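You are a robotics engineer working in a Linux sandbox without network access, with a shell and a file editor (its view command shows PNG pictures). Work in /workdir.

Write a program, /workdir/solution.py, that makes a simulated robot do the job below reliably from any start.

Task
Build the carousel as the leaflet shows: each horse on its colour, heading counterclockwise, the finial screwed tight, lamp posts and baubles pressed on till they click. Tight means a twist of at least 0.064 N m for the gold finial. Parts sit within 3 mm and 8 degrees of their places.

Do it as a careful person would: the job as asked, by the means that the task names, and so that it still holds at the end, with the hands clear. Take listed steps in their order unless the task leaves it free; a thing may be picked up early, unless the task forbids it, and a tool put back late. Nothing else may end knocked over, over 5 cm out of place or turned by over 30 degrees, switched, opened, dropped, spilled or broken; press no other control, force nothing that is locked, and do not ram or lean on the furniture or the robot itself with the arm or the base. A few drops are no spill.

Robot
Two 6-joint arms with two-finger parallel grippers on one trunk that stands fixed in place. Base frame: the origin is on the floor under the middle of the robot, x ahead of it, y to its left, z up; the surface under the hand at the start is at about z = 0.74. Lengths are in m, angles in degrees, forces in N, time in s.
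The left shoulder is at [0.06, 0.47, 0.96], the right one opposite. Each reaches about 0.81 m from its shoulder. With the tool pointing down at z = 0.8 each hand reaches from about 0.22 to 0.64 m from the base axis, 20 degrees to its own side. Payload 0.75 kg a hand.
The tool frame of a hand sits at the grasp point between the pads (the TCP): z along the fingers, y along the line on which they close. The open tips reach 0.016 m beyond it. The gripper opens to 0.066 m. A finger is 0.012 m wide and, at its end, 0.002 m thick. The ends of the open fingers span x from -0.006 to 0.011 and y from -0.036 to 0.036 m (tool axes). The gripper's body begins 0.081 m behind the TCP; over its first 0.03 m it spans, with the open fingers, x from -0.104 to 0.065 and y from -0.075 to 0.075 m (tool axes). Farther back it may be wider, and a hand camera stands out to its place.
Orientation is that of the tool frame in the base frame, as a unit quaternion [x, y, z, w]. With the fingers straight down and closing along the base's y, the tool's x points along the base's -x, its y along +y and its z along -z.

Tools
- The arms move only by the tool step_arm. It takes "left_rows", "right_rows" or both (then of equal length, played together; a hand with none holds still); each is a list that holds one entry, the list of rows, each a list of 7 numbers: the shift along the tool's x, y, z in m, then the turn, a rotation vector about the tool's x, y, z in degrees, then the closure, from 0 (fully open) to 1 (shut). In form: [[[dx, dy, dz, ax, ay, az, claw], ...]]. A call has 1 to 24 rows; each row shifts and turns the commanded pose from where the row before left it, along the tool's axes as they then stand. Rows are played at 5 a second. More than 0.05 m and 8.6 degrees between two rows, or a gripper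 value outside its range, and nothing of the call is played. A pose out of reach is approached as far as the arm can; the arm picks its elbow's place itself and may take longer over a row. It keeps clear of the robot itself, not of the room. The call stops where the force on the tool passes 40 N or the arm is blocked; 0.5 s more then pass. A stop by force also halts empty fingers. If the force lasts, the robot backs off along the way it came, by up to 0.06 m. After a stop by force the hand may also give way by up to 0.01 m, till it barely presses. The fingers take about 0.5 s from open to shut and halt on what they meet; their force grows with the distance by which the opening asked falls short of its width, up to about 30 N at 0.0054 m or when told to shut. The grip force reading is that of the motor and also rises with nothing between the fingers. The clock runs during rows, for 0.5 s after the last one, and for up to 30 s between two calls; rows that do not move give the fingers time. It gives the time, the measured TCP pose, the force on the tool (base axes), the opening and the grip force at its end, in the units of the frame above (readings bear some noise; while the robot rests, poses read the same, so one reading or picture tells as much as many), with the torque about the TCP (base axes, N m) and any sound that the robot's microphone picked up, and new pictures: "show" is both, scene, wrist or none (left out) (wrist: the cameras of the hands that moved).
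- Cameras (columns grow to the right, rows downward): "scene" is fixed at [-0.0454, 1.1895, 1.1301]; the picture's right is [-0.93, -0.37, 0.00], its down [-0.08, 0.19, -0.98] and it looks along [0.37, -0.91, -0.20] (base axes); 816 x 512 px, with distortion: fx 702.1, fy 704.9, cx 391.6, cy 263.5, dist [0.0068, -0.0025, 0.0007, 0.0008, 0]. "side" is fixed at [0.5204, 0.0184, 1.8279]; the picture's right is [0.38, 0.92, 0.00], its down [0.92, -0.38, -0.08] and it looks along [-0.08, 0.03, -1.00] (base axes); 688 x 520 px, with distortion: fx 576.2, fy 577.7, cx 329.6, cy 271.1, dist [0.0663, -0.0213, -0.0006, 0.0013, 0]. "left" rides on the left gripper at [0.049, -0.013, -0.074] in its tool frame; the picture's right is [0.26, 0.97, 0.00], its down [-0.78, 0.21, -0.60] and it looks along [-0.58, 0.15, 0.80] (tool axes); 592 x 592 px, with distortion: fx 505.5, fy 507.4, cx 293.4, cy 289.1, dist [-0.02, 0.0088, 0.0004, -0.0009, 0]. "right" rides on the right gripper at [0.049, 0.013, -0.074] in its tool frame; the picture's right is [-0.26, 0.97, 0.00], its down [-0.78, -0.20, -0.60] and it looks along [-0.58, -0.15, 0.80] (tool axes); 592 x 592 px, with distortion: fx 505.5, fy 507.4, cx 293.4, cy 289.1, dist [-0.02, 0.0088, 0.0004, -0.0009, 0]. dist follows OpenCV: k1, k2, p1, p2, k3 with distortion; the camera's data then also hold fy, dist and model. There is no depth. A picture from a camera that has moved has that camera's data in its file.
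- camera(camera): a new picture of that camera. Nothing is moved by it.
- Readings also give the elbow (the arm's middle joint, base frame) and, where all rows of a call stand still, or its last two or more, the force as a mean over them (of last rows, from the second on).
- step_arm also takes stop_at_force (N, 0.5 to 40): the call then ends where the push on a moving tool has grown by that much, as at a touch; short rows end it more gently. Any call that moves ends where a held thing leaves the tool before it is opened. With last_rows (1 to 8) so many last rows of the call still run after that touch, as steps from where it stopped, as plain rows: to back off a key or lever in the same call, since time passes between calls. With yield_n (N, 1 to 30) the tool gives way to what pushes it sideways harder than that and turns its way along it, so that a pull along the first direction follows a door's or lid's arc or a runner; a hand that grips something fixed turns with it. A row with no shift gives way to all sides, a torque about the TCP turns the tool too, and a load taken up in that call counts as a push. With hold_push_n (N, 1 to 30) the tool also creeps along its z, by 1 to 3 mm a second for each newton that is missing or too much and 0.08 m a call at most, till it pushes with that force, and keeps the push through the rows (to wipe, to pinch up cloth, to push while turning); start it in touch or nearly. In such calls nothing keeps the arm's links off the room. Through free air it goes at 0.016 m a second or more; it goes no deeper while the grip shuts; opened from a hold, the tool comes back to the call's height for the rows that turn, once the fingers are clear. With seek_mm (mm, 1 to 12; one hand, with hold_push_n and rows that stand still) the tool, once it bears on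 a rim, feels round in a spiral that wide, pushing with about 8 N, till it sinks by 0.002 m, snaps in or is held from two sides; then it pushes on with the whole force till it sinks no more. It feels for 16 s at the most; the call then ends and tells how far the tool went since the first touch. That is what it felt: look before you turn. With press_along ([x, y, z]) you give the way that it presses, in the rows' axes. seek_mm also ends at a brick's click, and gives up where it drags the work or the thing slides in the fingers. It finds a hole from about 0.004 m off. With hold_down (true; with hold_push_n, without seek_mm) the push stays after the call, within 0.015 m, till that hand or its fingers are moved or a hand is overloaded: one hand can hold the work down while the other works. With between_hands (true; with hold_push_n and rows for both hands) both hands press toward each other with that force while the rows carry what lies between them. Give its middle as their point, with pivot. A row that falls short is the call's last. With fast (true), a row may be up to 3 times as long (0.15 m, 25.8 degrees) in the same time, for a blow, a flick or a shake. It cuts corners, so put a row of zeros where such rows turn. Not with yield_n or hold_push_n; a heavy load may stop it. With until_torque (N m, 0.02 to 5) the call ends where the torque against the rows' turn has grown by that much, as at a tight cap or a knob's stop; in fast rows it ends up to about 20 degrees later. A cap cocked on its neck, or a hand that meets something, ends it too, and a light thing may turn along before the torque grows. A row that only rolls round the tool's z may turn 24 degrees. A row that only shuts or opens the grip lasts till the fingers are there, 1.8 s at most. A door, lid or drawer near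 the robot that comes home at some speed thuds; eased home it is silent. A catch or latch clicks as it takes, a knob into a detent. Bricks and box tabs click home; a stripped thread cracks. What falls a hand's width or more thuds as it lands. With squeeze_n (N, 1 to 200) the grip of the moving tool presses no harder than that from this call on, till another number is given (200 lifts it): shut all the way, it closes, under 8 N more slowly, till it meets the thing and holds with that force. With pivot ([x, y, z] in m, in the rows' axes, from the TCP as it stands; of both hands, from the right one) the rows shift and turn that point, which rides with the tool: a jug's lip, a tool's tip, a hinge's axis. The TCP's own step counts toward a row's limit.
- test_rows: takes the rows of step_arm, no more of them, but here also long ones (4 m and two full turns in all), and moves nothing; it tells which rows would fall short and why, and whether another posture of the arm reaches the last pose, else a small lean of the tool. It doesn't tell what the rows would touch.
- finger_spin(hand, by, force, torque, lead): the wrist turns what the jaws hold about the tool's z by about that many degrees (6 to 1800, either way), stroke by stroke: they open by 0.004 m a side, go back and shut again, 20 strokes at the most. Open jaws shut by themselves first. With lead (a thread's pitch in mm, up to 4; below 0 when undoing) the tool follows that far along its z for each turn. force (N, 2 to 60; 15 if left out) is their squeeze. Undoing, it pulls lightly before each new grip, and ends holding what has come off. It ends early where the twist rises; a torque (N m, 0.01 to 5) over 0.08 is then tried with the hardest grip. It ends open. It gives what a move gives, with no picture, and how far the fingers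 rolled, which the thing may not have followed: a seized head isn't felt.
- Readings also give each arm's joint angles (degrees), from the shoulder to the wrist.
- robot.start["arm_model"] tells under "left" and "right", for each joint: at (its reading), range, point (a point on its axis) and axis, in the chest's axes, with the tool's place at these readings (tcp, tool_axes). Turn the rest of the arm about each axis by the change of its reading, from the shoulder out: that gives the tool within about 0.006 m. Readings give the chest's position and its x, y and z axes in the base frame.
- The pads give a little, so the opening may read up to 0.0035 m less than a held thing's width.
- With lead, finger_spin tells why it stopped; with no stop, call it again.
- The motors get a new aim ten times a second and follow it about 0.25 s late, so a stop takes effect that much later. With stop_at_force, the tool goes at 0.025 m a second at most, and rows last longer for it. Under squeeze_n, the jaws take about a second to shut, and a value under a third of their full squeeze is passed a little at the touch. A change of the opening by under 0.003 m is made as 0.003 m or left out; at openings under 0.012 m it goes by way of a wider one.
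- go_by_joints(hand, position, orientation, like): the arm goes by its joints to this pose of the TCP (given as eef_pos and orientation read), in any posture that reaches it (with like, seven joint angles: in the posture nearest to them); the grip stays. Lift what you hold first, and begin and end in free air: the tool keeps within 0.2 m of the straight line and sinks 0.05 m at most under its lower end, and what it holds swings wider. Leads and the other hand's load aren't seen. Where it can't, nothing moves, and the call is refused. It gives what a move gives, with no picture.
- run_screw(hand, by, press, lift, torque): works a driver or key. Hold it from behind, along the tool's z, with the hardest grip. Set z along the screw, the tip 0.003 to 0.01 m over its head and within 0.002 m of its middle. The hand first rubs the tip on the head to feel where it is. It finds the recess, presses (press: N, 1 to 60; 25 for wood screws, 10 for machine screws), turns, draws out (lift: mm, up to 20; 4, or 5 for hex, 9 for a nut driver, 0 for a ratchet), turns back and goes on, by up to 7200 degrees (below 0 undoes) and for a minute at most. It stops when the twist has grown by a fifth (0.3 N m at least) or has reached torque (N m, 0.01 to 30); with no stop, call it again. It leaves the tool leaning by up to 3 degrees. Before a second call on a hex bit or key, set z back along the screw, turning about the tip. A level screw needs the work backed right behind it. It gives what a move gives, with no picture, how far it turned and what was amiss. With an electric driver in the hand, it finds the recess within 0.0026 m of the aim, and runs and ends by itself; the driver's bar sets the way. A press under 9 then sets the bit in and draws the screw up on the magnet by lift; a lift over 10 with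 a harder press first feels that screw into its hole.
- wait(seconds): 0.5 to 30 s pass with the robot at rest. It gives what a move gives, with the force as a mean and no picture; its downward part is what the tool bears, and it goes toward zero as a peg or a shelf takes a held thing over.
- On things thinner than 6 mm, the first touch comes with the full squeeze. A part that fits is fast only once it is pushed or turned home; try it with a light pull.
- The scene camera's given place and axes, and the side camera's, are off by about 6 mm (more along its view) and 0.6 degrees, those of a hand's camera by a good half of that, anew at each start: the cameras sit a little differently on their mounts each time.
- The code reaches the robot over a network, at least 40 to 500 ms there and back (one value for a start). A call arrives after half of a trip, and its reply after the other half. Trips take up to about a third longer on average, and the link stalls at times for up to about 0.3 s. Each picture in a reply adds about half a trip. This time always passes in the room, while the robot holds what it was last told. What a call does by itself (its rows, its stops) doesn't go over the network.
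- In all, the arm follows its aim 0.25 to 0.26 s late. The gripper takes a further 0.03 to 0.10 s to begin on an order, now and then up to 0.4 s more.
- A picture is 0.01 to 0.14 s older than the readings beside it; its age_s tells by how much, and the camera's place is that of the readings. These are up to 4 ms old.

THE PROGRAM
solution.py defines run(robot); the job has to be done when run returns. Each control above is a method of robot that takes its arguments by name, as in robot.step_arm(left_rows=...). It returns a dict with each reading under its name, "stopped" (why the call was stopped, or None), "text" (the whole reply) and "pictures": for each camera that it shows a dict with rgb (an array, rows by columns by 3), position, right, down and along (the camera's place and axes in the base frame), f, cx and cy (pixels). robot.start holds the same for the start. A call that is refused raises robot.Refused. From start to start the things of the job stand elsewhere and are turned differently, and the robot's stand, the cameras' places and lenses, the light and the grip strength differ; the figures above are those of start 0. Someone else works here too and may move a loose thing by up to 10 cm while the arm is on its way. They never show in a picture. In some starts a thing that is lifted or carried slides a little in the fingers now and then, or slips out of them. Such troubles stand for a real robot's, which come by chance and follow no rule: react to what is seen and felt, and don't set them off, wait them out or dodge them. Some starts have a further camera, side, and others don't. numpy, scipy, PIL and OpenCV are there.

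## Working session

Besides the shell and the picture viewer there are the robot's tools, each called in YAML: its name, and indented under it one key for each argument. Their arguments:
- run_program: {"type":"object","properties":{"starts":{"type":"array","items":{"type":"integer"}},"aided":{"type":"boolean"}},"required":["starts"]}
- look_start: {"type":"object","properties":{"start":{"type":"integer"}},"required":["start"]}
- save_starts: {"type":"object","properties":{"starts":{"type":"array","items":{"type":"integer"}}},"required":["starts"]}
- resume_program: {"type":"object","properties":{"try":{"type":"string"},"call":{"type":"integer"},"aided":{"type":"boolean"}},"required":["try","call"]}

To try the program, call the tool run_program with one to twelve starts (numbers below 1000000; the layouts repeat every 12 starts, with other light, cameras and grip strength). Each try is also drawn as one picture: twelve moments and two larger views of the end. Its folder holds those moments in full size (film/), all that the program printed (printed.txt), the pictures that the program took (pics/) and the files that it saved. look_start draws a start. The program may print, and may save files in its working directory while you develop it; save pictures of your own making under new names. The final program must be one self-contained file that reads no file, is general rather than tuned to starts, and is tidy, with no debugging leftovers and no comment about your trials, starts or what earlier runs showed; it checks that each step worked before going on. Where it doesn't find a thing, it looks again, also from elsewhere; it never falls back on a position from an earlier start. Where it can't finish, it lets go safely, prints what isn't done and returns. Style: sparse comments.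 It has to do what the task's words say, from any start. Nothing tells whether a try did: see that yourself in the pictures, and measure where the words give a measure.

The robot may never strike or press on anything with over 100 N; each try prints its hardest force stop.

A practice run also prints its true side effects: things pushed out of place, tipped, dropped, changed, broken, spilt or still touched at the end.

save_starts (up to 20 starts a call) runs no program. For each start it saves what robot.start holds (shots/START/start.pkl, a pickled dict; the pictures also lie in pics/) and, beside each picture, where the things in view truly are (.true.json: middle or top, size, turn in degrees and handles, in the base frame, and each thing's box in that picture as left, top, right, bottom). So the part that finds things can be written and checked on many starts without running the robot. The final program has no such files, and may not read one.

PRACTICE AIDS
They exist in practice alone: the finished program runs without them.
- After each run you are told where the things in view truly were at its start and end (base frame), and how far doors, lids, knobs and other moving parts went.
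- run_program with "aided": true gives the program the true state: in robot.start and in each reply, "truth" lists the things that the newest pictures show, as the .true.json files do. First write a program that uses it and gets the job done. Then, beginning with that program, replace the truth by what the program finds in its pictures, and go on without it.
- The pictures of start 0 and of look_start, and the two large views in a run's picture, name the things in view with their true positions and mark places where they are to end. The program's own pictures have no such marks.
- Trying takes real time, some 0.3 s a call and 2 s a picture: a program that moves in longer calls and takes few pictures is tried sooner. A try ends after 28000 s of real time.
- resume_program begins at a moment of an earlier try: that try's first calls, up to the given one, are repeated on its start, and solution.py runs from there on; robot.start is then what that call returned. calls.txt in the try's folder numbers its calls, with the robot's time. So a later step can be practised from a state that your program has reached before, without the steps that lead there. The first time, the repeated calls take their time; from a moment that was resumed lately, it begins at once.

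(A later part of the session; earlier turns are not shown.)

```bash
cd /workdir; cat src/50_room.py; cat dev/h.py; cat dev/an.py; cat dev/ev.sh dev/sh.sh
```

```text
# ---------------------------------------------------------------- room to move

CELL = 1.5 * MM
CORNER = np.array([-0.45, -0.8])
FLOOR_PLAN = CORNER + CELL * np.moveaxis(np.mgrid[:600, :1068], 0, -1)
TRAVEL_MARGINS = np.array([3, 10, 20]) * MM


def hand_points():
    """Points on a fingertip, on the rest of that finger and on the hand's body, in tool axes."""
    body = prism(oblong(-20, 22, -77, 77), -98, -72, BLACK) + prism(oblong(20, 64, -25, 25), -93, -69, BLACK)
    body += prism(oblong(-113, -65, -22, 22), -134, -98, BLACK) + prism(oblong(-65, 20, -25, 25), -130, -90, BLACK)
    body += lathe([(38, -240), (38, -130, BLACK)], 12)
    tip = np.r_[FINGER.vertices, FINGER.points]
    finger = np.r_[FINGER.vertices, Shape([(c / MM, BLACK) for c in FINGER.corners], 9).points]
    return tip[tip[:, 2] > -8 * MM], finger[finger[:, 2] <= -8 * MM], Shape(body, 15)


TIP_POINTS, FINGER_POINTS, BODY = hand_points()
BODY_POINTS = BODY.points
SLEEVE = Shape(lathe([(0, 0), (40, 0, BLACK), (40, 330), (0, 330)], 8), 22)


def limbs(arm):
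    """The (shape, pose) pairs of an arm from the elbow on."""
    _, fore, tool = (arm.base @ link for link in links(arm.q + arm.errors[:6]))
    return [(FINGER, tool @ shift(y=arm.opening / 2)), (FINGER_MATE, tool @ shift(y=-arm.opening / 2)), (BODY, tool),
            (SLEEVE, fore)]


def burden(arm):
    return [(arm.part.shape, arm.tool() @ arm.hold)] if arm.part else []


def cells(points):
    return np.clip(((points[..., :2] - CORNER) / CELL + 0.5).astype(int), 0, np.array(FLOOR_PLAN.shape[:2]) - 1)


def stamp(heights, shape, pose):
    """Raises the height map to cover a shape."""
    points = apply(pose, np.r_[shape.points, shape.vertices])
    np.maximum.at(heights, tuple(cells(points).T), points[:, 2])


class Terrain:
    """A height map of everything that the hands must stay clear of, and the things that hang above it."""

    def __init__(self, heights, things=(), hanging=()):
        self.heights, self.widened = heights.copy(), {}
        for shape, pose in things:
            stamp(self.heights, shape, pose)
        self.hanging = hanging and cKDTree(np.concatenate([apply(pose, shape.points[:600]) for shape, pose in hanging]))

    def height(self, points, margin):
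        size = 2 * round(margin / CELL) + 1
        if size not in self.widened:
            self.widened[size] = cv2.dilate(self.heights, cv2.getStructuringElement(cv2.MORPH_ELLIPSE, (size, size)))
        index = cells(points)
        return self.widened[size][index[..., 0], index[..., 1]]

    def headroom(self, poses, points, margin):
        """For each pose, the least height of its points over all that lies within the margin of them."""
        rooms = [np.zeros(0)]
        for first in range(0, len(poses), 400):
            placed_points = apply(np.float32(poses[first:first + 400]), np.float32(points))
            rooms.append((placed_points[..., 2] - self.height(placed_points, margin)).min(1))
        return np.concatenate(rooms)

    def clears(self, tools, opening, extra=0.0):
        """Whether the hand is free at each of these poses; extra widens its margins."""
        free = np.ones(len(tools), bool)
        for points, margin, lift in ((TIP_POINTS, 1.5 * MM, -1.5 * MM), (FINGER_POINTS, 3 * MM, 0)):
            points = points + (0, opening / 2, 0)
            free[free] = self.headroom(tools[free], np.r_[points, points * (1, -1, 1)], margin + extra) > lift
        free[free] = self.headroom(tools[free], BODY_POINTS, 9 * MM + extra) > 5 * MM + extra
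        return free

    def passes(self, arm, postures, margin):
        """Whether the hand and its load keep this far from everything in each posture."""
        fingers = np.r_[FINGER.vertices, FINGER_POINTS] + (0, arm.opening / 2, 0)
        points = np.r_[fingers, fingers * (1, -1, 1), BODY_POINTS]
        if arm.part:
            points = np.r_[points, apply(arm.hold, arm.part.shape.points[:400])]
        tools = arm.tool(postures)
        free = (self.headroom(tools, points, margin) > margin) & self.spares(arm, postures)
        if self.hanging:
            sleeves = arm.base @ links(postures[free] + arm.errors[:6])[1]
            limb = np.concatenate([apply(tools[free], points[::2]), apply(sleeves, SLEEVE.points)], 1)
            free[free] = np.isinf(self.hanging.query(limb, distance_upper_bound=margin + 12 * MM)[0]).all(1)
        return free

    def spares(self, arm, postures):
        """Whether the forearm is free in each posture."""
        return self.headroom(arm.base @ links(postures + arm.errors[:6])[1], SLEEVE.points, 15 * MM) > 5 * MM


def detours(arm, q):
    """Postures above and behind this one."""
    lifted = q - np.array([6, 14, 26])[:, None] * DEG * SHOULDER
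    backed = arm.joints(shift(z=np.array([0.01, 0.04, 0.06])) @ arm.tool(q) @ shift(z=np.array([-0.04, -0.04, -0.1])), q)
    return np.r_[lifted, backed, [np.r_[q[0], PARKED[1:5], q[5]]]]


def travel(arm, goal, terrain):
    """Takes the arm to a posture by its joints, round what is in the way."""
    def level(postures):
        return sum(terrain.passes(arm, postures, margin) for margin in TRAVEL_MARGINS)

    def blocked(a, b):
        path = np.linspace(a, b, 3 + int(norm((b - a) * JOINT_WEIGHTS) / (1.2 * DEG)))
        from_ends = norm(arm.tool(path)[:, None, :3, 3] - arm.tool(ends)[:, :3, 3], axis=2)
        needed = np.minimum((end_levels + np.maximum(from_ends // (20 * MM) - 1, -0.5)).min(1), len(TRAVEL_MARGINS))
        return (level(path) < np.floor(needed)).any()

    ends = np.array([arm.q, goal])
    end_levels = level(ends)
    nodes = np.r_[detours(arm, arm.q), detours(arm, goal)]
    share = RANDOM.uniform(0, 1, (80, 1))
    scatter = RANDOM.normal((0, -12, 0, 0, 0, 0), (14, 14, 20, 25, 25, 25), (80, 6)) * DEG
    nodes = np.r_[nodes, share * arm.q + (1 - share) * goal + scatter]
    nodes = nodes[arm.cost(nodes) < 6]
    nodes = np.r_[ends, nodes[terrain.passes(arm, nodes, TRAVEL_MARGINS[-1])]]
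    lengths = norm((nodes - nodes[:, None]) * JOINT_WEIGHTS, axis=2) + 20 * DEG
    here, checked, refusals = 0, set(), 0
    for _ in range(300):
        costs, onward = dijkstra(lengths, indices=1, return_predecessors=True)
        if not np.isfinite(costs[here]):
            break
        route = [here]
        while route[-1] != 1:
            route.append(onward[route[-1]])
        a, b = next((leg for leg in zip(route, route[1:]) if leg not in checked), route[:2])
        if (a, b) not in checked:
            checked.add((a, b))
            if not blocked(nodes[a], nodes[b]):
                continue
        elif swing_far(arm, nodes[b]):
            if b == 1:
                return
            here = b
            continue
        elif (refusals := refusals + 1) > 3:
            break
        lengths[a, b] = lengths[b, a] = np.inf
    arm.mishaps.append(goal)
    raise NoWay(f"the {arm.side} arm finds no free way")


def swing_far(arm, goal, depth=2):
    """Swings to a posture, by halves where the robot refuses the whole way."""
    return arm.swing(goal) or depth > 0 and swing_far(arm, (arm.q + goal) / 2, depth - 1) and swing_far(
        arm, goal, depth - 1)


def viewpoints(arm, target, distances, terrain, margin):
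    """Postures from which the arm's camera faces the target: the postures, their lines of sight and costs."""
    azimuth, lean, spin, distance = combos(range(0, 360, 30), (8, 22, 36, 50, 64), range(0, 360, 30), distances)
    cameras = turn(Z, azimuth * DEG) @ turn(Y, np.pi - lean * DEG) @ turn(Z, spin * DEG) @ arm.mount
    cameras[:, :3, 3] = target - cameras[:, :3, 2] * distance[:, None]
    q = arm.joints(cameras @ inv(arm.mount))
    cost = arm.cost(q)
    good = np.isfinite(cost)
    good[good] = terrain.passes(arm, q[good], margin)
    return q[good], cameras[good, :3, 2], cost[good]
"""full dev runs with traces (out.txt: every call; ev.txt: events) and checkpoints ck_<time>.pkl"""
from x import *
import lib, traceback, resource, io
SHARED={f'k{i}':k for i,k in enumerate(SEARCH_ORDER)}; SHARED.update({f's{i}':k.shape for i,k in enumerate(SEARCH_ORDER)})
class Stop(BaseException): pass
class P(pickle.Pickler):
    def persistent_id(s,o):
        if isinstance(o,Log): return 'robot'
        if isinstance(o,(Kind,Shape)): return next((n for n,v in SHARED.items() if v is o),None)
        if isinstance(o,dict) and 'time_s' in o: return 'reply'
def save_ck(b,tag):
    t=now(b)
    with open('ck_%06.1f.pkl'%t,'wb') as f: P(f).dump((b,RANDOM.bit_generator.state))
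    return t
def load_ck(path,robot):
    class U(pickle.Unpickler):
        def persistent_load(s,n): return robot if n=='robot' else robot.start if n=='reply' else SHARED[n]
    b,st_=U(open(path,'rb')).load(); RANDOM.bit_generator.state=st_
    for a in b.arms: a.__dict__.setdefault('mishaps',[])
    b.scenery=np.float32(np.maximum(b.scenery,b.platform())); return b
def now(b): return max(a.reply['time_s'] for a in b.arms)
def mm(p): return '(%s)'%','.join('%.1f'%v for v in np.ravel(p)/MM)
def short(k): return k.name.replace('lamp ','').replace(' column','').replace(' horse','H')
TRUE={}
NAME={k:n for n,k in KINDS.items()}
def tru(b,part,pose=None):
    """error of the believed pose against the latest truth"""
    pose=part.pose if pose is None else pose
    if pose is None or b.O is None: return ''
    c=apply(pose,[mid(NAME[part.kind])])[0]; T=[t for t in TRUE.get('last',[]) if t['name']==NAME[part.kind]]
    if not T: return ' [no truth]'
    t=min(T,key=lambda t:norm(np.array(t['centre'])-b.O-c)); e=np.array(t['centre'])-b.O-c
    return ' [true-%s tilt%d yaw%d vs tilt%d yaw%d]'%(mm(e),t['tilt'],t['yaw'],np.arccos(np.clip(pose[2,2],-1,1))/DEG,np.arctan2(pose[1,0],pose[0,0])/DEG)
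def instrument(b,cap,wall,until):
    EV=open('ev.txt','w',buffering=1); t0=time.time(); C=type(b); depth=[0]; b_troubles=[0]
    def ev(s): line='%4d t%.0f %s%s'%(b.robot.n,now(b),' '*depth[0],s); EV.write(line+'\n'); print('#',s)
    lib.ev=ev
    hook(b); note=Arm.note
    def n3(arm,reply):
        note(arm,reply)
        if reply.get('truth') and reply.get('pictures'): TRUE['last']=reply['truth']
        if reply.get('heard'): ev('HEARD %s'%reply['heard'])
        if reply['stopped']: ev('STOPPED %s %s'%(callers(),reply['stopped']))
        if time.time()-t0>wall: raise Stop('wall time')
    Arm.note=n3
    def wrap_(name,before=None,after=None,cls=C):
        f=getattr(cls,name)
        def g(s,*a,**k):
            if before: ev(name+' '+before(s,*a,**k)); depth[0]+=1
            try: r=f(s,*a,**k)
            finally: depth[0]-=bool(before)
            if after: ev(name+' -> '+after(r,s,*a,**k))
            return r
        setattr(cls,name,g)
    def stepping(s,kind,*a):
        if until is not None and s.done>=until: raise Stop('until')
        return '%d %s ck=%.1f cpu%.0f wall%.0f mem%d'%(s.done,short(kind),save_ck(s,'step'),time.process_time(),time.time()-t0,resource.getrusage(0).ru_maxrss/1024)
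    def listing(s): return ' '.join('%s%s'%(short(p.kind),'?' if p.state==MISSING else '(%d,%d,t%d)'%(*p.middle[:2]/MM,np.arccos(np.clip(p.pose[2,2],-1,1))/DEG)) for p in s.parts if p.state in(LOOSE,MISSING))
    wrap_('step',stepping); wrap_('make_way',lambda s:'ck=%.1f'%save_ck(s,''))
    wrap_('map_bench',None,lambda r,s,v:'%d views cpu%.0f %s'%(len(v),time.process_time(),listing(s)))
    wrap_('find',lambda s:' '.join(short(p.kind) for p in s.those(MISSING)),None)
    wrap_('seek',None,lambda r,s,*a:'missing '+' '.join(short(p.kind) for p in s.those(MISSING)))
    wrap_('grasp',lambda s,arm,p,t,o:'%s %s %s %s op%.0f'%(short(p.kind),mm(p.middle),arm.side[0],desc(t),o/MM))
    wrap_('sight',None,lambda r,s,p,v:mm(p.middle)+tru(s,p))
    wrap_('feel_hold',None,lambda r,s,arm:'op%.1f'%(arm.opening/MM)+tru(s,arm.part,arm.held()))
    wrap_('line_up',None,lambda r,s,arm,seat:desc(arm.tool())+tru(s,arm.part,arm.held()))
    wrap_('peck',None,lambda r,s,arm,g,**k:'%s %s'%(r,mm((arm.held()-g)[:3,3])))
    wrap_('press',None,lambda r,s,arm,p,f,c:'clicks+%d z-floor %.1f F%s'%(s.clicks()-c,(apply(arm.tool(),[p])[0,2]-f)/MM,np.round(arm.wrench[:3])))
    wrap_('sink',None,lambda r,s,arm,g:'%s %s'%(r,mm((arm.held()-g)[:3,3])))
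    wrap_('inspect',None,lambda r,s,p,seat:'%s %s'%(mm(r[:3]),np.round(r[3:]/DEG,1))+tru(s,p))
    wrap_('wind',lambda s,arm,f,h,t:'%s n%d %s'%(arm.side,len(t),desc(t[0])),lambda r,s,arm,f,h,t:'z%.1f'%(f.pose[2,3]/MM))
    glide=Arm.glide; tq=[]
    def g2(arm,*a,**k):
        who=sys._getframe(1); glide(arm,*a,**k)
        if who.f_code.co_name=='wind':
            if arm.opening<.03 or not who.f_locals['count']: tq.append('%.2f'%arm.wrench[5])
            if len(a)==len(who.f_locals['tools']) or who.f_locals['firm']: ev('stroke left%.1f M %s'%(who.f_locals['left']/MM,' '.join(tq))); tq.clear()
    Arm.glide=g2
    wrap_('put_down',lambda s,arm,pose,*a:'%s tilt%d %s'%(mm(pose[:3,3]),np.arccos(np.clip(pose[2,2],-1,1))/DEG,a))
    for n in('rake','open_up','move_aside','thumb','examine'): wrap_(n,lambda s,p:short(p.kind)+mm(p.middle))
    wrap_('set_aside',lambda s,arm:arm.side); wrap_('recover',lambda s:''); wrap_('withdraw',lambda s:'')
    wrap_('calibrate',None,lambda r,s,arm,*a:'%s n%d err%s'%(arm.side,len(r),np.round(arm.errors[:6]/DEG,1)))
    init=Trouble.__init__
    def ti(s,*a):
        init(s,*a); names=[f.name for f in traceback.extract_stack() if '/src/' in f.filename]
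        ev('TROUBLE %s @ %s'%(a[0],' '.join(names[-6:])))
    Trouble.__init__=ti
    rec=C.recover
    def rec2(s):
        b_troubles[0]+=1
        if b_troubles[0]>cap: raise Stop('too many troubles')
        return rec(s)
    C.recover=rec2
    return ev
def origin(robot):
    import os
    return np.array([.525,Y0.get(int(os.getcwd().split('start')[-1])%12,0),.79])
def go(robot,cap=8,wall=7000,until=None,ck=None,job=None):
    out=sys.stdout; sys.stdout=open('out.txt','w',buffering=1); log=Log(robot)
    if ck:
        b=load_ck('/workdir/runs/'+ck,log); b.survey=lambda:None
    else: b=Builder(log); b.O=origin(robot)
    ev=instrument(b,cap,wall,until); res='ok'
    try:
        if job: job(b)
        elif ck:
            del b.survey
            if not b.done: b.persist(b.make_way)
            for step in STEPS[b.done:]: b.persist(b.step,*step); b.done+=1
        else: b.build()
        if not job: b.withdraw()
    except (Stop,Trouble) as e: res='END %s'%e
    except Exception: res='EXC '+traceback.format_exc()[-700:]
    ev(res+' cpu%.0f'%time.process_time()); print('done',b.done,'t%.0f'%now(b),res[-200:],file=out)
from h import *
import glob,re
class L0(Log):
    def __init__(s): s.start={}
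def light(run):
    """log without pictures (cached)"""
    f=f'/workdir/runs/{run}/light.pkl'
    import os
    if not os.path.exists(f):
        out=[]
        with open(f'/workdir/runs/{run}/log.pkl','rb') as g:
            while True:
                try: l=pickle.load(g)
                except Exception: break
                if l[2]: l[2]['pictures']={k:None for k in l[2].get('pictures') or {}}
                out.append(l)
        pickle.dump(out,open(f,'wb'))
    return pickle.load(open(f,'rb'))
def builder(run,t=0):
    f=[f for f in sorted(glob.glob(f'/workdir/runs/{run}/ck_*')) ]; g=[x for x in f if float(x.split('ck_')[1][:-4])<=t+.5] or f[:1]
    return load_ck(g[-1],L0())
def calls(run,want):
    out={}
    with open(f'/workdir/runs/{run}/log.pkl','rb') as f:
        for n in range(max(want)+1):
            l=pickle.load(f)
            if n in want: out[n]=l
    return out
def views(run,ns,b=None):
    C=calls(run,ns); b=b or builder(run,C[ns[0]][2]['time_s']); V=[]
    for n in ns:
        r=C[n][2]
        for a in b.arms: a.note(r)
        a=[a for a in b.arms if a.side in r['pictures']][0]; a.rest=lambda **k:None; v=a.look(); v.truth=[dict(t,c=np.array(t['centre'])-b.O) for t in r.get('truth') or []]; V.append(v)
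    return b,V
def show(ims,cols=4):
    import os
    cols=min(cols,len(ims))
    while len(ims)%cols: ims.append(ims[0]*0)
    if os.path.exists('/workdir/v/m.png'): os.remove('/workdir/v/m.png')
    cv2.imwrite('/workdir/v/m.png',np.vstack([np.hstack(ims[i:i+cols]) for i in range(0,len(ims),cols)]))
#!/bin/bash
# usage: ev.sh run [from] [to] [grep -v]
awk -v a=${2:-0} -v b=${3:-99999} '$1>=a && $1<=b' /workdir/runs/$1/ev.txt | sed 's/\[ */[/g; s/^ *//; s/  */ /g' | grep -v "zzzz${4:+\|$4}" | cut -c1-${W:-170}
#!/bin/bash
# usage: sh.sh run [from] [to] [extra grep -v]
sed 's/np.float64//g; s/\[ */[/g; s/  */ /g' /workdir/runs/$1/out.txt | awk -v a=${2:-0} -v b=${3:-99999} '{ if ($1+0>0) n=$1+0; if (n>=a && n<=b) print }' | grep -v "/look \|/park \|/watch ${4:+\|$4}" | cut -c1-160
```

```bash
cd /workdir; for s in 12 13 14 15 16 17 18 19 20 21 22 23; do echo "== $s"; grep -E "TROUBLE|END|stroke" runs/026_start$s/ev.txt | cut -c1-170 | grep -v stroke; done
```

```text
== 12
 181 t383    TROUBLE the right camera cannot be brought there @ make_way open_up rake line_up watch move_to_best
 205 t431    TROUBLE the right camera cannot be brought there @ make_way open_up rake line_up watch move_to_best
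 230 t479    TROUBLE the right camera cannot be brought there @ make_way open_up rake line_up watch move_to_best
 255 t527    TROUBLE the right camera cannot be brought there @ make_way open_up rake line_up watch move_to_best
 282 t569    TROUBLE the right camera cannot be brought there @ make_way open_up rake line_up watch move_to_best
 305 t609    TROUBLE the right camera cannot be brought there @ make_way open_up rake line_up watch move_to_best
 305 t609 END the right camera cannot be brought there cpu152
== 13
== 14
 186 t371   TROUBLE the right arm was stopped @ set_in fetch put_down land play take_stock
 501 t958   TROUBLE the lower column slipped out of the hand @ set_in fetch grasp lift play take_stock
 547 t1032   TROUBLE the lower column is not where it was @ build persist step set_in examine sight
 593 t1107   TROUBLE the lower column is not where it was @ build persist step set_in examine sight
 677 t1263  TROUBLE the lower column cannot be brought to its place in this grip @ build persist step set_in enter approach
== 15
 275 t504   TROUBLE the right hand falls short @ persist step set_in fetch grasp confirm
 391 t724    TROUBLE the lamp post cannot be pushed @ persist step set_in choose open_up rake
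 400 t741    TROUBLE the lamp post cannot be pushed @ persist step set_in choose open_up rake
 401 t746    TROUBLE the lamp post cannot be pushed @ persist step set_in choose open_up rake
 402 t750    TROUBLE the lamp post cannot be pushed @ persist step set_in choose open_up rake
 403 t755    TROUBLE the lamp post cannot be pushed @ persist step set_in choose open_up rake
 403 t755 END the lamp post cannot be pushed cpu144
== 16
== 17
 191 t375    TROUBLE the bauble cannot be pushed @ build persist make_way open_up rake
 200 t394    TROUBLE the bauble cannot be pushed @ build persist make_way open_up rake
 201 t400    TROUBLE the bauble cannot be pushed @ build persist make_way open_up rake
 202 t408    TROUBLE the bauble cannot be pushed @ build persist make_way open_up rake
 203 t414    TROUBLE the bauble cannot be pushed @ build persist make_way open_up rake
 204 t422    TROUBLE the bauble cannot be pushed @ build persist make_way open_up rake
 204 t422 END the bauble cannot be pushed cpu142
== 18
 174 t346      TROUBLE the left hand falls short @ make_way open_up rake set_aside put_down confirm
 178 t353    TROUBLE the left hand falls short @ build persist recover set_aside put_down confirm
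 915 t1658  TROUBLE the bauble cannot be brought to its place in this grip @ build persist step set_in enter approach
 996 t1803   TROUBLE the left hand falls short @ persist step set_in fetch grasp confirm
1004 t1820   TROUBLE the left hand falls short @ persist step set_in fetch grasp confirm
1012 t1834   TROUBLE the left hand falls short @ persist step set_in fetch grasp confirm
== 19
== 20
 188 t333     TROUBLE the right camera cannot be brought there @ make_way open_up rake find look_at move_to_best
 246 t446     TROUBLE the right camera cannot be brought there @ make_way open_up rake find look_at move_to_best
1171 t2049  TROUBLE the left arm finds no free way @ set_in enter approach hover move travel
== 21
 130 t293    TROUBLE the left hand falls short @ build persist make_way move_aside grasp confirm
 612 t1296  TROUBLE the lower column does not go in @ build persist step set_in enter
== 22
 316 t575    TROUBLE the lamp post cannot be pushed @ build persist make_way open_up rake
 357 t644    TROUBLE the lamp post cannot be pushed @ build persist make_way open_up rake
 358 t656    TROUBLE the lamp post cannot be pushed @ build persist make_way open_up rake
 359 t661    TROUBLE the lamp post cannot be pushed @ build persist make_way open_up rake
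 360 t669    TROUBLE the lamp post cannot be pushed @ build persist make_way open_up rake
 361 t675    TROUBLE the lamp post cannot be pushed @ build persist make_way open_up rake
 361 t675 END the lamp post cannot be pushed cpu205
== 23
 488 t888  TROUBLE the purple horse does not sit well @ build persist step
 562 t1007   TROUBLE the purple horse is not where it was @ persist step set_in fetch grasp sight
 638 t1124  TROUBLE no purple horse is to be found @ build persist step set_in choose
 714 t1246  TROUBLE no purple horse is to be found @ build persist step set_in choose
 790 t1369  TROUBLE no purple horse is to be found @ build persist step set_in choose
 866 t1490  TROUBLE no purple horse is to be found @ build persist step set_in choose
 866 t1490 END no purple horse is to be found cpu307
```

```bash
cd /workdir; W=200 bash dev/ev.sh 026_start12 0 210; echo; W=200 bash dev/ev.sh 026_start17 0 195
```

```text
21 t46 calibrate -> left n10 err[0.2 0.4 0.2 -1.4 1.2 -1.1]
60 t112 calibrate -> right n10 err[0.4 -0.2 -0. -3.2 2.3 2.9]
76 t133 seek -> missing purpleH pinkH tealH lower upper whiteH bauble bauble bauble bauble finial post post post post
76 t133 seek -> missing 
76 t133 map_bench -> 36 views cpu55 canopy(-134,214,t6) purpleH(5,-139,t0) pinkH(-150,-122,t0) tealH(-137,-50,t0) lower(-50,-430,t1) upper(5,-294,t0) whiteH(-210,-238,t0) bauble(46,295,t81) bauble(101
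76 t133 make_way ck=132.9
76 t133 open_up bauble(140.4,13.1,-41.0)
76 t133 rake bauble(140.4,13.1,-41.0)
76 t133 grasp tealH (-137.9,-51.0,-5.4) l az -104 lean 39 roll 0 camover op15
80 t169 sight -> (-138.0,-50.9,-5.6) [true-(0.7,-0.5,-0.4) tilt0 yaw-172 vs tilt0 yaw-172]
99 t200 line_up -> az -21 lean 39 roll 0 camover [true-(0.2,0.3,-0.4) tilt1 yaw-90 vs tilt0 yaw-89]
105 t213 find bauble
112 t227 seek -> missing 
118 t245 find bauble
125 t259 seek -> missing 
132 t278 find bauble
139 t292 seek -> missing 
139 t292 set_aside left
139 t292 put_down (-198.0,-20.0,-50.0) tilt0 ()
146 t307 move_aside bauble(138.1,107.5,-45.7)
146 t307 grasp bauble (138.1,107.5,-45.7) l az 0 lean 25 roll 0 camover op37
150 t316 sight -> (134.2,103.0,-44.6) [true-(-0.3,0.2,2.7) tilt86 yaw-144 vs tilt86 yaw31]
150 t316 open_up bauble(134.2,103.0,-44.6)
150 t316 move_aside post(79.9,99.2,-30.7)
150 t316 grasp post (79.9,99.2,-30.7) l az 16 lean 14 roll 0 camunder op20
153 t326 sight -> (79.2,99.5,-30.6) [true-(0.8,-0.5,-0.4) tilt90 yaw-74 vs tilt89 yaw105]
159 t336 feel_hold -> op12.6 [true-(0.9,-0.5,-0.8) tilt90 yaw-71 vs tilt89 yaw106]
159 t336 set_aside left
159 t336 put_down (-6.4,214.5,-31.2) tilt90 ()
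165 t348 open_up bauble(134.2,103.0,-44.6)
165 t348 rake bauble(134.2,103.0,-44.6)
165 t348 grasp tealH (-197.8,-20.0,-6.0) l az 180 lean 33 roll 0 camover op15
169 t366 sight -> (-198.2,-19.5,-5.6) [true-(-0.5,-0.5,-0.4) tilt1 yaw0 vs tilt0 yaw0]
181 t383 TROUBLE the right camera cannot be brought there @ make_way open_up rake line_up watch move_to_best
181 t383 recover 
182 t384 set_aside left
182 t384 put_down (-175.5,-15.5,-50.0) tilt0 ()
191 t399 find 
191 t399 make_way ck=398.6
191 t399 open_up bauble(134.2,103.0,-44.6)
191 t399 rake bauble(134.2,103.0,-44.6)
191 t399 grasp tealH (-175.2,-15.5,-6.0) l az 180 lean 33 roll 0 camover op15
194 t411 sight -> (-174.3,-15.7,-5.5) [true-(-0.5,-0.3,-0.5) tilt0 yaw0 vs tilt0 yaw0]
205 t431 TROUBLE the right camera cannot be brought there @ make_way open_up rake line_up watch move_to_best
205 t431 recover 
206 t432 set_aside left
206 t432 put_down (-175.5,-15.5,-50.0) tilt0 ()

23 t44 calibrate -> left n10 err[0. 0.5 -0.3 -0.4 -1.5 0.8]
62 t110 calibrate -> right n10 err[-0.2 0.1 0.4 1.4 -0.4 0.8]
78 t130 seek -> missing purpleH pinkH tealH lower upper whiteH bauble bauble bauble bauble finial post post post post
78 t130 seek -> missing upper whiteH
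78 t130 map_bench -> 36 views cpu59 canopy(-102,226,t0) purpleH(-122,-76,t0) pinkH(-60,-225,t0) tealH(-171,0,t0) lower(-112,-407,t0) upper? whiteH? bauble(101,232,t81) bauble(105,13,t82) bauble(76,297
113 t207 seek -> missing upper whiteH
113 t207 seek -> missing 
113 t207 map_bench -> 52 views cpu76 canopy(-102,226,t0) purpleH(-122,-76,t0) pinkH(-60,-225,t0) tealH(-171,0,t0) lower(-112,-407,t0) upper(-182,-184,t90) whiteH(4,-225,t0) bauble(101,232,t81) bauble(
113 t207 make_way ck=206.6
113 t207 open_up bauble(105.6,13.4,-30.5)
113 t207 rake bauble(105.6,13.4,-30.5)
113 t207 grasp tealH (-171.6,-0.1,-6.1) r az 112 lean 46 roll 0 camover op15
116 t232 sight -> (-171.9,0.3,-6.4) [true-(-0.9,-0.4,0.4) tilt0 yaw0 vs tilt0 yaw0]
133 t259 line_up -> az 32 lean 47 roll 0 camover [true-(-0.6,0.9,-0.3) tilt0 yaw-80 vs tilt0 yaw-79]
140 t275 find bauble
149 t290 seek -> missing 
149 t290 set_aside right
149 t290 put_down (-211.5,-63.5,-50.0) tilt0 ()
157 t307 open_up bauble(89.8,16.5,-28.9)
157 t307 rake bauble(89.8,16.5,-28.9)
157 t307 grasp tealH (-211.2,-63.5,-6.0) l az -120 lean 47 roll 0 camover op15
161 t323 sight -> (-211.9,-62.8,-6.5) [true-(0.2,-0.3,0.5) tilt0 yaw0 vs tilt0 yaw0]
174 t344 line_up -> az -49 lean 47 roll 0 camover [true-(-0.2,-1.0,-0.9) tilt0 yaw70 vs tilt0 yaw69]
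182 t360 find bauble
191 t375 seek -> missing 
191 t375 TROUBLE the bauble cannot be pushed @ build persist make_way open_up rake
191 t375 recover 
192 t378 set_aside left
192 t378 put_down (-198.0,76.0,-50.0) tilt0 ()
```

```bash
cd /workdir; W=180 bash dev/ev.sh 026_start15 200 400 "peck\|sink\|line_up\|press\|HEARD"; echo;  W=180 bash dev/ev.sh 026_start22 0 320; cat dev/t50.py
```

```text
211 t404 step 2 post ck=403.8 cpu92 wall993 mem312
211 t404 grasp post (138.9,-167.4,-42.8) r az 0 lean 25 roll 0 camunder op57
216 t413 sight -> (139.2,-167.6,-42.7) [true-(-0.2,0.6,-0.3) tilt90 yaw-12 vs tilt90 yaw-11]
222 t423 feel_hold -> op45.1 [true-(0.3,0.5,-0.5) tilt90 yaw-12 vs tilt87 yaw-11]
222 t423 put_down (-205.5,140.0,-43.2) tilt90 ()
229 t434 grasp post (-205.5,163.0,-43.2) l az -90 lean 50 roll 0 camunder op24
233 t443 sight -> (-206.5,164.8,-42.2) [true-(1.5,-1.8,-0.8) tilt90 yaw-5 vs tilt89 yaw-4]
239 t452 feel_hold -> op12.6 [true-(1.2,-0.3,0.1) tilt90 yaw-2 vs tilt89 yaw-2]
266 t488 step 3 post ck=488.1 cpu99 wall1166 mem312
266 t488 grasp post (100.8,-14.9,-27.2) r az 76 lean 49 roll -37 camunder op20
271 t496 sight -> (101.9,-18.9,-29.4) [true-(0.1,2.9,-1.6) tilt90 yaw-153 vs tilt88 yaw-156]
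275 t504 TROUBLE the right hand falls short @ persist step set_in fetch grasp confirm
275 t504 recover 
276 t505 find 
276 t505 step 3 post ck=504.6 cpu100 wall1196 mem312
276 t505 open_up post(101.9,-18.9,-29.4)
276 t505 move_aside bauble(64.8,-101.2,-30.2)
276 t505 grasp bauble (64.8,-101.2,-30.2) r az 73 lean 23 roll 0 camunder op27
280 t511 sight -> (65.1,-101.4,-29.6) [true-(0.0,0.7,-0.3) tilt83 yaw-106 vs tilt81 yaw-156]
287 t523 feel_hold -> op14.6 [true-(0.8,1.6,-0.9) tilt83 yaw-119 vs tilt87 yaw174]
287 t523 set_aside right
287 t523 put_down (-216.7,163.0,-43.1) tilt83 ()
294 t535 open_up post(101.9,-18.9,-29.4)
294 t535 rake post(101.9,-18.9,-29.4)
294 t535 grasp pinkH (-59.5,-225.1,-0.6) r az 165 lean 33 roll 0 camover op15
298 t544 sight -> (-59.8,-225.4,-0.6) [true-(-0.2,0.2,-0.4) tilt0 yaw-90 vs tilt0 yaw-90]
316 t578 find post
323 t590 seek -> missing 
331 t610 find post
338 t621 seek -> missing 
344 t637 find post
351 t648 seek -> missing 
351 t648 set_aside right
351 t648 put_down (-154.5,-23.0,-50.0) tilt0 ()
359 t664 open_up post(80.9,-38.2,-33.0)
359 t664 rake post(80.9,-38.2,-33.0)
359 t664 grasp pinkH (-154.5,-22.8,-6.0) r az 104 lean 24 roll 0 camover op15
363 t675 sight -> (-155.0,-21.8,-5.7) [true-(-0.0,0.1,-0.4) tilt0 yaw90 vs tilt0 yaw90]
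384 t713 find post
391 t724 seek -> missing 
391 t724 TROUBLE the lamp post cannot be pushed @ persist step set_in choose open_up rake
391 t724 recover 
392 t727 set_aside right
392 t727 put_down (-154.5,-23.0,-50.0) tilt0 ()
400 t741 find 
400 t741 step 3 post ck=740.8 cpu128 wall1585 mem312
400 t741 open_up post(87.8,0.1,-31.7)
400 t741 rake post(87.8,0.1,-31.7)
400 t741 TROUBLE the lamp post cannot be pushed @ persist step set_in choose open_up rake
400 t741 recover 

23 t44 calibrate -> left n10 err[-0. 0.4 -0.2 0.2 0.6 2.3]
60 t113 calibrate -> right n10 err[-0.2 0.2 0. 1.5 -0.6 -3.2]
76 t134 seek -> missing purpleH pinkH tealH lower upper whiteH bauble bauble bauble bauble finial post post post post
76 t134 seek -> missing whiteH
76 t134 map_bench -> 36 views cpu60 canopy(-14,179,t0) purpleH(5,-140,t0) pinkH(-59,-224,t0) tealH(-169,-254,t0) lower(-189,-325,t0) upper(-194,-43,t0) whiteH? bauble(86,251,t80) b
111 t213 seek -> missing whiteH
111 t213 seek -> missing whiteH
111 t213 map_bench -> 52 views cpu79 canopy(-14,179,t0) purpleH(5,-140,t0) pinkH(-59,-224,t0) tealH(-169,-254,t0) lower(-189,-325,t0) upper(-194,-43,t0) whiteH? bauble(86,251,t80) 
111 t213 make_way ck=213.3
111 t213 open_up post(109.6,49.2,-31.3)
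111 t213 move_aside post(119.5,-39.3,-31.6)
111 t213 grasp post (119.5,-39.3,-31.6) r az 59 lean 35 roll 0 camunder op28
114 t236 sight -> (118.3,-40.9,-30.4) [true-(1.7,1.9,-0.6) tilt91 yaw-38 vs tilt91 yaw139]
120 t246 feel_hold -> op12.2 [true-(2.0,2.0,-0.1) tilt89 yaw-43 vs tilt89 yaw149]
120 t246 set_aside right
120 t246 put_down (-191.0,147.6,-43.2) tilt90 ()
127 t258 open_up post(109.6,49.2,-31.3)
127 t258 rake post(109.6,49.2,-31.3)
127 t258 grasp pinkH (-59.8,-225.0,-0.4) r az 120 lean 47 roll 0 camover op15
131 t275 sight -> (-59.5,-225.4,0.1) [true-(-0.5,0.2,-1.1) tilt0 yaw-90 vs tilt0 yaw-90]
150 t304 line_up -> az 20 lean 46 roll 0 camover [true-(0.3,0.1,-0.0) tilt1 yaw170 vs tilt0 yaw169]
155 t315 find whiteH post
163 t329 seek -> missing whiteH
196 t377 seek -> missing whiteH
232 t435 seek -> missing whiteH
240 t462 find whiteH post
247 t475 seek -> missing whiteH
280 t523 seek -> missing whiteH
316 t575 seek -> missing whiteH
316 t575 TROUBLE the lamp post cannot be pushed @ build persist make_way open_up rake
316 t575 recover 
317 t588 set_aside right
317 t588 put_down (-213.0,37.0,-50.0) tilt0 ()
from an import *
run=sys.argv[1]; a,b_=int(sys.argv[2]),int(sys.argv[3]); name=sys.argv[4]; L=light(run); O=np.array([.525,Y0.get(int(run.split('start')[1])%12,0),.79]); last=None
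for n in range(a,min(b_,len(L))):
    r=L[n][2]
    if r and r.get('truth'):
        T=[(tuple(np.round((np.array(t['centre'])-O)/MM).astype(int)),t['tilt'],t['yaw']) for t in r['truth'] if name in t['name'] and t['centre'][0]-O[0]>.07 and abs(t['centre'][1]-O[1])<.2]
        s=' '.join('(%d,%d,%d)t%d y%d'%(*c,t,y) for c,t,y in sorted(T))
        if s!=last and s: print(n,s); last=s
```

```bash
cd /workdir/dev; python3 t50.py 026_start12 70 170 bauble; echo; python3 t50.py 026_start17 100 200 bauble; echo; python3 t50.py 026_start15 260 400 post; echo; python3 t50.py 026_start22 100 360 post; ls ../runs/026_start22 ../runs/026_start22/film
```

```text
70 (104,-27,-30)t83 y-143 (141,13,-42)t83 y-91
104 (104,-27,-30)t83 y-143 (139,44,-42)t90 y180
105 (104,-27,-30)t83 y-143 (138,45,-42)t86 y-167
117 (104,-27,-30)t83 y-143 (133,76,-42)t90 y-170
118 (104,-27,-30)t83 y-143 (134,78,-42)t86 y-157
131 (104,-27,-30)t83 y-143 (134,103,-42)t90 y-157
132 (104,-27,-30)t83 y-143 (134,103,-42)t86 y-144

100 (106,13,-30)t83 y-102 (146,133,-42)t86 y112
139 (96,17,-30)t84 y-173 (146,133,-42)t86 y112
140 (90,16,-30)t86 y-169 (146,133,-42)t86 y112
181 (85,14,-30)t86 y-163 (146,133,-42)t86 y112
182 (85,14,-30)t86 y-162 (146,133,-42)t86 y112

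260 (102,-16,-31)t90 y-153
274 (104,-15,-31)t90 y-153
275 (103,-15,-31)t90 y-153
315 (83,-31,-31)t90 y176
330 (82,-34,-31)t90 y168
343 (80,-38,-31)t90 y157
383 (77,-36,-31)t90 y-23
384 (77,-37,-31)t90 y-23

100 (72,-105,-31)t90 y-11 (110,49,-31)t90 y67 (120,-39,-31)t91 y-38
119 (72,-105,-31)t90 y-11 (110,49,-31)t90 y67 (117,-36,23)t89 y-39
120 (72,-105,-31)t90 y-11 (110,49,-31)t90 y67 (119,-36,25)t89 y-43
121 (72,-105,-31)t90 y-11 (110,49,-31)t90 y67 (129,-32,94)t84 y-116
122 (72,-105,-31)t90 y-11 (110,49,-31)t90 y67
154 (72,-105,-31)t90 y-11 (97,20,-31)t90 y67
155 (72,-105,-31)t90 y-11 (97,18,-31)t90 y67
239 (72,-105,-31)t90 y-11 (91,0,-31)t90 y18
../runs/026_start22:
calls.txt
ck_0213.3.pkl
ck_0644.0.pkl
ck_0655.8.pkl
ck_0661.2.pkl
ck_0669.1.pkl
ck_0675.4.pkl
ev.txt
film
film.png
light.pkl
log.pkl
o0114.jpg
o0120.jpg
o0131.jpg
o0150.jpg
out.txt
pics
printed.txt
solution.py

../runs/026_start22/film:
00_0s.png
01_30s.png
02_52s.png
03_77s.png
04_104s.png
05_133s.png
06_210s.png
07_285s.png
08_356s.png
09_448s.png
10_557s.png
11_675s.png
```

```bash
cd /workdir/dev; python3 pic.py -s 400 -c 4 026_start17:145,147,149,187 026_start22:159,161,163,247 026_start15:319,336,349,389 2>&1 | tail -3; cat pic.py
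```

```text
"""pic.py [-s size] run:call ... -> v/m.png of the wrist pictures of those (Log) calls; suffix o = overlay jpg"""
import sys,cv2,numpy as np,os,pickle
a=sys.argv[1:]; size=400; cols=4
while a[0] in('-s','-c'):
    if a[0]=='-s': size=int(a[1])
    else: cols=int(a[1])
    a=a[2:]
def calls(run,want):
    out={}
    with open(f'/workdir/runs/{run}/log.pkl','rb') as f:
        for n in range(max(want)+1):
            l=pickle.load(f)
            if n in want: out[n]=l
    return out
ims=[]
for spec in a:
    run,ns=spec.split(':'); ns=ns.split(','); L=calls(run,[int(n.rstrip('o')) for n in ns])
    for n in ns:
        if n[-1]=='o': I=cv2.imread(f'/workdir/runs/{run}/o%04d.jpg'%int(n[:-1])); I=[I[:,k:k+360] for k in range(0,I.shape[1],360)]
        else: I=[p['rgb'][::-1,::-1,::-1] for p in L[int(n)][2]['pictures'].values()]
        for im in I:
            im=cv2.resize(np.ascontiguousarray(im),(size,size),interpolation=cv2.INTER_AREA); cv2.putText(im,run[-7:]+':'+n,(3,14),0,.45,(255,0,0),1); ims.append(im)
cols=min(cols,len(ims))
while len(ims)%cols: ims.append(ims[0]*0)
if os.path.exists('/workdir/v/m.png'): os.remove('/workdir/v/m.png')
cv2.imwrite('/workdir/v/m.png',np.vstack([np.hstack(ims[i:i+cols]) for i in range(0,len(ims),cols)]))
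```

View /workdir/v/m.png

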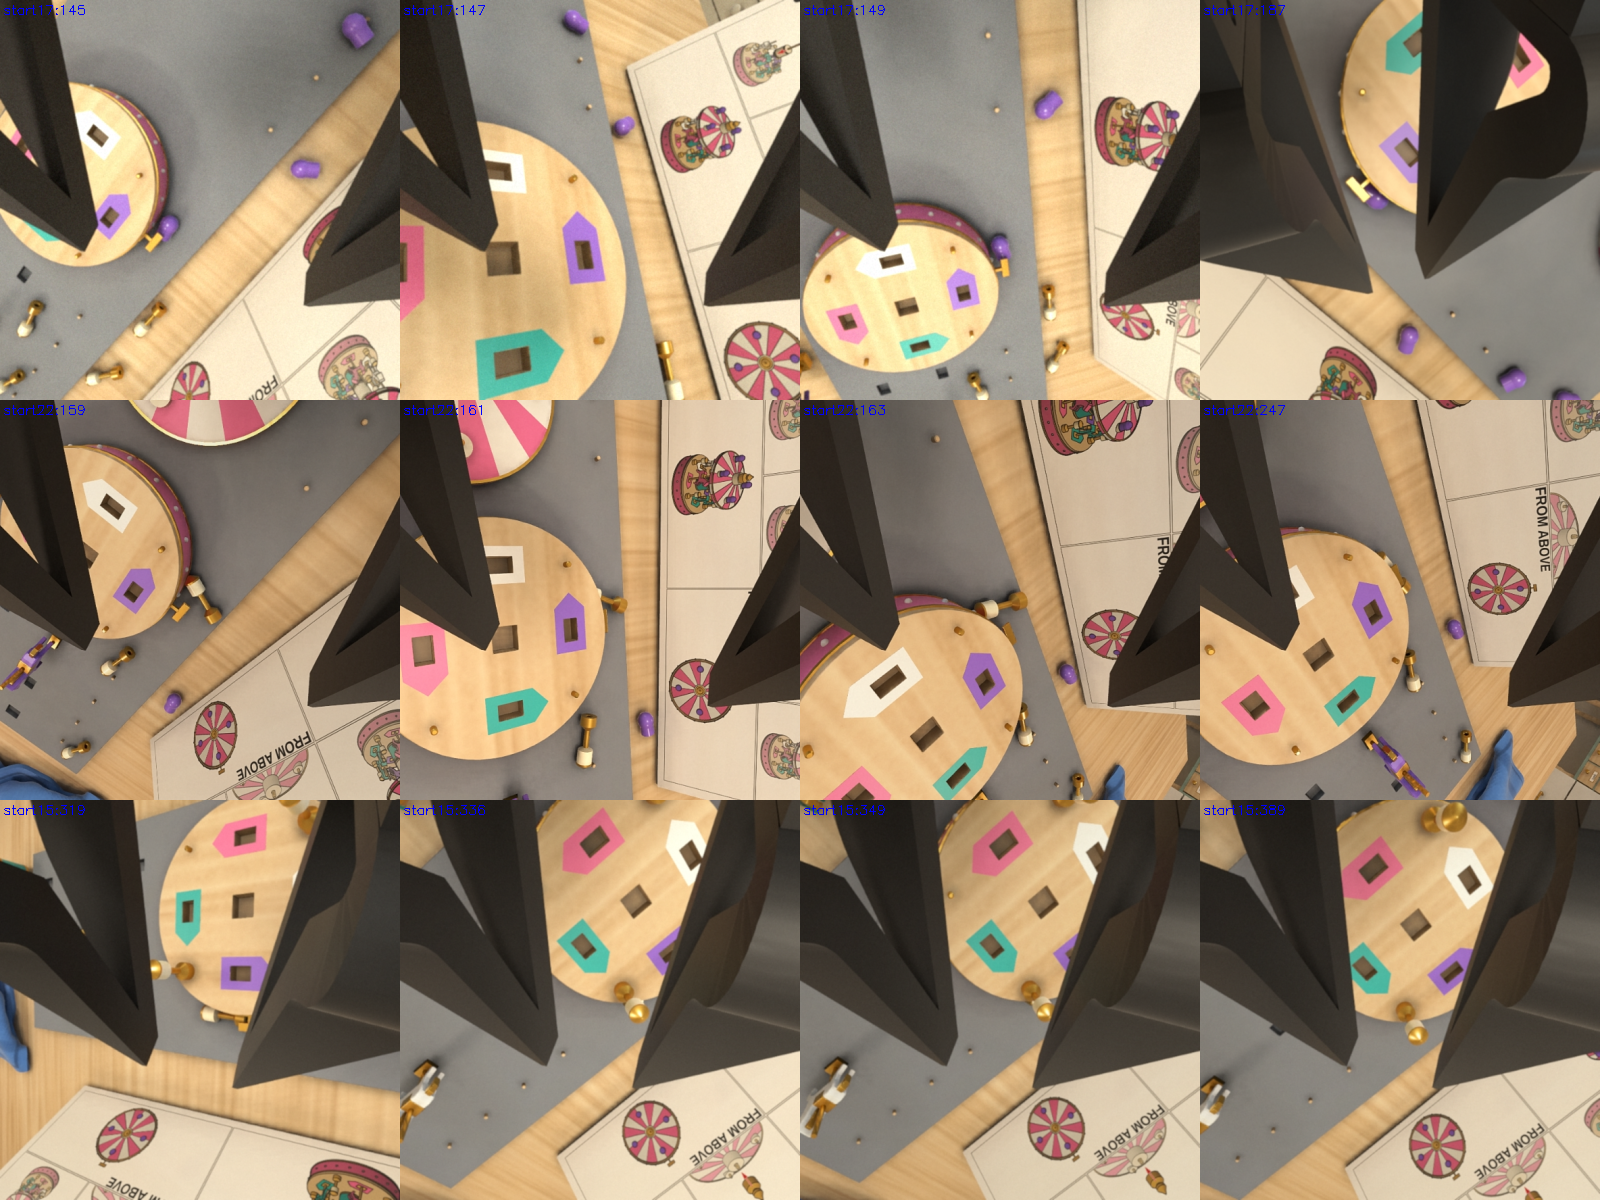

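```bash
cd /workdir; W=190 bash dev/ev.sh 026_start23 440 570; echo; W=190 bash dev/ev.sh 026_start14 165 200;  W=190 bash dev/ev.sh 026_start14 470 740
```

```text
442 t815 peck -> True (0.5,0.3,2.5)
445 t818 sink -> True (0.2,0.4,0.1)
451 t825 HEARD snap
451 t825 press -> clicks+1 z-floor 0.4 F[-2. 0. 23.]
454 t829 step 4 purpleH ck=828.7 cpu164 wall1752 mem347
454 t829 grasp purpleH (-161.4,-269.4,-5.9) r az -85 lean 24 roll 0 camover op15
458 t838 sight -> (-161.3,-268.9,-5.7) [true-(-0.9,0.1,-0.4) tilt0 yaw-63 vs tilt0 yaw-62]
471 t862 line_up -> az 66 lean 24 roll 0 camover [true-(-0.1,-0.1,-0.1) tilt1 yaw90 vs tilt0 yaw89]
477 t874 peck -> True (-1.6,0.4,2.3)
480 t877 sink -> True (0.6,0.1,-0.6)
488 t888 inspect -> (-0.0,3.9,0.5) [-5.8 -0.2 0.7] [true-(0.1,0.1,-0.0) tilt6 yaw90 vs tilt5 yaw90]
488 t888 TROUBLE the purple horse does not sit well @ build persist step
488 t888 recover 
490 t890 find upper
524 t939 seek -> missing upper
559 t992 seek -> missing upper
559 t992 step 4 purpleH ck=992.4 cpu193 wall1989 mem347
559 t992 grasp purpleH (48.0,4.2,34.5) r az 72 lean 27 roll 1 camover op15
562 t1007 TROUBLE the purple horse is not where it was @ persist step set_in fetch grasp sight
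562 t1007 recover 
563 t1008 find purpleH upper
569 t1018 seek -> missing purpleH

166 t328 HEARD snap
166 t328 press -> clicks+1 z-floor 1.7 F[1. -0. 23.]
169 t332 step 1 post ck=331.5 cpu79 wall787 mem347
169 t332 grasp post (94.9,-133.5,-31.2) r az 29 lean 35 roll 0 camover op24
174 t345 sight -> (94.4,-133.9,-30.6) [true-(0.6,0.9,-0.4) tilt90 yaw-63 vs tilt90 yaw119]
181 t358 feel_hold -> op12.7 [true-(-0.5,0.1,0.5) tilt90 yaw-57 vs tilt91 yaw125]
181 t358 put_down (-39.0,-381.0,-43.2) tilt90 ()
186 t371 STOPPED land/n3 stopped in row 6 (right hand): the force on the tool passed its limit at 40 N (the readings are from after the stop); the commanded pose is now the measured one
186 t371 TROUBLE the right arm was stopped @ set_in fetch put_down land play take_stock
186 t371 recover 
187 t372 set_aside right
187 t372 put_down (-50.5,-423.9,-43.2) tilt90 ()
195 t388 find 
195 t388 step 1 post ck=388.0 cpu84 wall905 mem347
195 t388 grasp post (-39.0,-404.0,-43.2) r az 5 lean 0 roll 0 camover op24
199 t395 sight -> (-37.0,-403.9,-41.9) [true-(0.0,-0.1,-1.1) tilt90 yaw-30 vs tilt88 yaw145]
474 t901 sight -> (-155.0,-284.6,-32.6) [true-(-0.0,0.6,-0.4) tilt90 yaw96 vs tilt90 yaw-84]
474 t901 grasp lower (-155.1,-284.6,-32.7) r az 5 lean 43 roll 0 camunder op45
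478 t913 sight -> (-154.7,-284.3,-33.0) [true-(-0.4,0.3,0.0) tilt90 yaw96 vs tilt89 yaw-84]
485 t926 feel_hold -> op32.9 [true-(-0.8,-0.4,0.3) tilt90 yaw99 vs tilt89 yaw-82]
485 t926 put_down (-186.0,-21.5,-50.0) tilt0 ()
492 t940 grasp lower (-186.0,-21.5,-24.9) l az 37 lean 15 roll 0 camover op45
496 t948 sight -> (-185.1,-21.3,-25.3) [true-(0.1,0.3,0.3) tilt0 yaw-60 vs tilt0 yaw-150]
501 t958 STOPPED lift/n3 stopped in row 3 (left hand): the held thing left the tool; the commanded pose is now the measured one
501 t958 TROUBLE the lower column slipped out of the hand @ set_in fetch grasp lift play take_stock
501 t958 recover 
502 t959 find lower
508 t968 seek -> missing lower
541 t1015 seek -> missing 
541 t1015 step 8 lower ck=1015.4 cpu147 wall1980 mem347
541 t1015 examine lower(-193.7,-73.1,-33.0)
547 t1032 TROUBLE the lower column is not where it was @ build persist step set_in examine sight
547 t1032 recover 
548 t1033 find lower
554 t1044 seek -> missing lower
587 t1091 seek -> missing 
587 t1091 step 8 lower ck=1091.3 cpu158 wall2089 mem347
587 t1091 examine lower(-193.8,-73.0,-32.9)
593 t1107 TROUBLE the lower column is not where it was @ build persist step set_in examine sight
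593 t1107 recover 
594 t1109 find lower
600 t1119 seek -> missing lower
633 t1165 seek -> missing 
633 t1165 step 8 lower ck=1165.4 cpu168 wall2196 mem347
633 t1165 examine lower(-193.8,-73.0,-33.5)
639 t1182 sight -> (-193.8,-73.5,-33.2) [true-(-0.2,0.4,0.2) tilt90 yaw-7 vs tilt90 yaw-6]
639 t1182 grasp lower (-193.9,-73.4,-33.1) l az -158 lean 0 roll 0 camunder op45
643 t1192 sight -> (-193.5,-72.9,-33.6) [true-(-0.5,-0.1,0.6) tilt90 yaw-7 vs tilt89 yaw176]
649 t1202 feel_hold -> op32.9 [true-(-0.6,0.8,-0.5) tilt90 yaw-7 vs tilt90 yaw172]
649 t1202 put_down (-224.0,-122.7,-32.8) tilt90 ()
655 t1214 grasp lower (-211.5,-101.0,-32.8) l az -119 lean 50 roll 0 camunder op45
659 t1223 sight -> (-212.1,-101.2,-32.8) [true-(-0.8,-0.7,-0.2) tilt90 yaw150 vs tilt89 yaw-25]
665 t1234 feel_hold -> op32.9 [true-(-0.5,-0.5,0.8) tilt90 yaw151 vs tilt89 yaw-28]
676 t1259 line_up -> az 7 lean 40 roll 0 camover [true-(1.0,0.7,-0.1) tilt0 yaw41 vs tilt0 yaw41]
677 t1263 TROUBLE the lower column cannot be brought to its place in this grip @ build persist step set_in enter approach
677 t1263 recover 
679 t1265 set_aside left
679 t1265 put_down (-175.5,-14.0,-50.0) tilt0 ()
688 t1282 find 
688 t1282 step 8 lower ck=1282.5 cpu188 wall2384 mem347
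688 t1282 examine lower(-175.5,-14.0,-24.9)
693 t1291 sight -> (-175.0,-13.7,-25.2) [true-(-0.0,-0.3,0.3) tilt0 yaw89 vs tilt0 yaw89]
693 t1291 grasp lower (-175.0,-13.7,-25.2) l az 103 lean 14 roll 0 camover op45
697 t1299 sight -> (-174.5,-14.1,-25.4) [true-(-0.5,0.1,0.5) tilt0 yaw89 vs tilt0 yaw88]
703 t1310 feel_hold -> op32.7 [true-(-0.3,0.2,0.3) tilt1 yaw89 vs tilt0 yaw88]
714 t1333 line_up -> az 9 lean 15 roll 1 camover [true-(1.2,0.3,0.2) tilt1 yaw0 vs tilt0 yaw-3]
721 t1352 peck -> True (-0.3,0.5,6.3)
724 t1356 sink -> True (0.1,-0.2,-0.4)
733 t1370 inspect -> (0.1,0.0,-0.1) [0.4 -0.5 1.1] [true-(0.9,-0.0,0.1) tilt0 yaw3 vs tilt0 yaw1]
733 t1370 step 9 upper ck=1369.9 cpu204 wall2517 mem347
733 t1370 examine upper(4.7,-295.2,7.5)
733 t1370 grasp upper (4.1,-294.8,7.5) r az -30 lean 47 roll 0 camover op45
739 t1383 sight -> (3.8,-294.9,8.5) [true-(1.2,-0.1,-1.5) tilt0 yaw-89 vs tilt1 yaw0]
```

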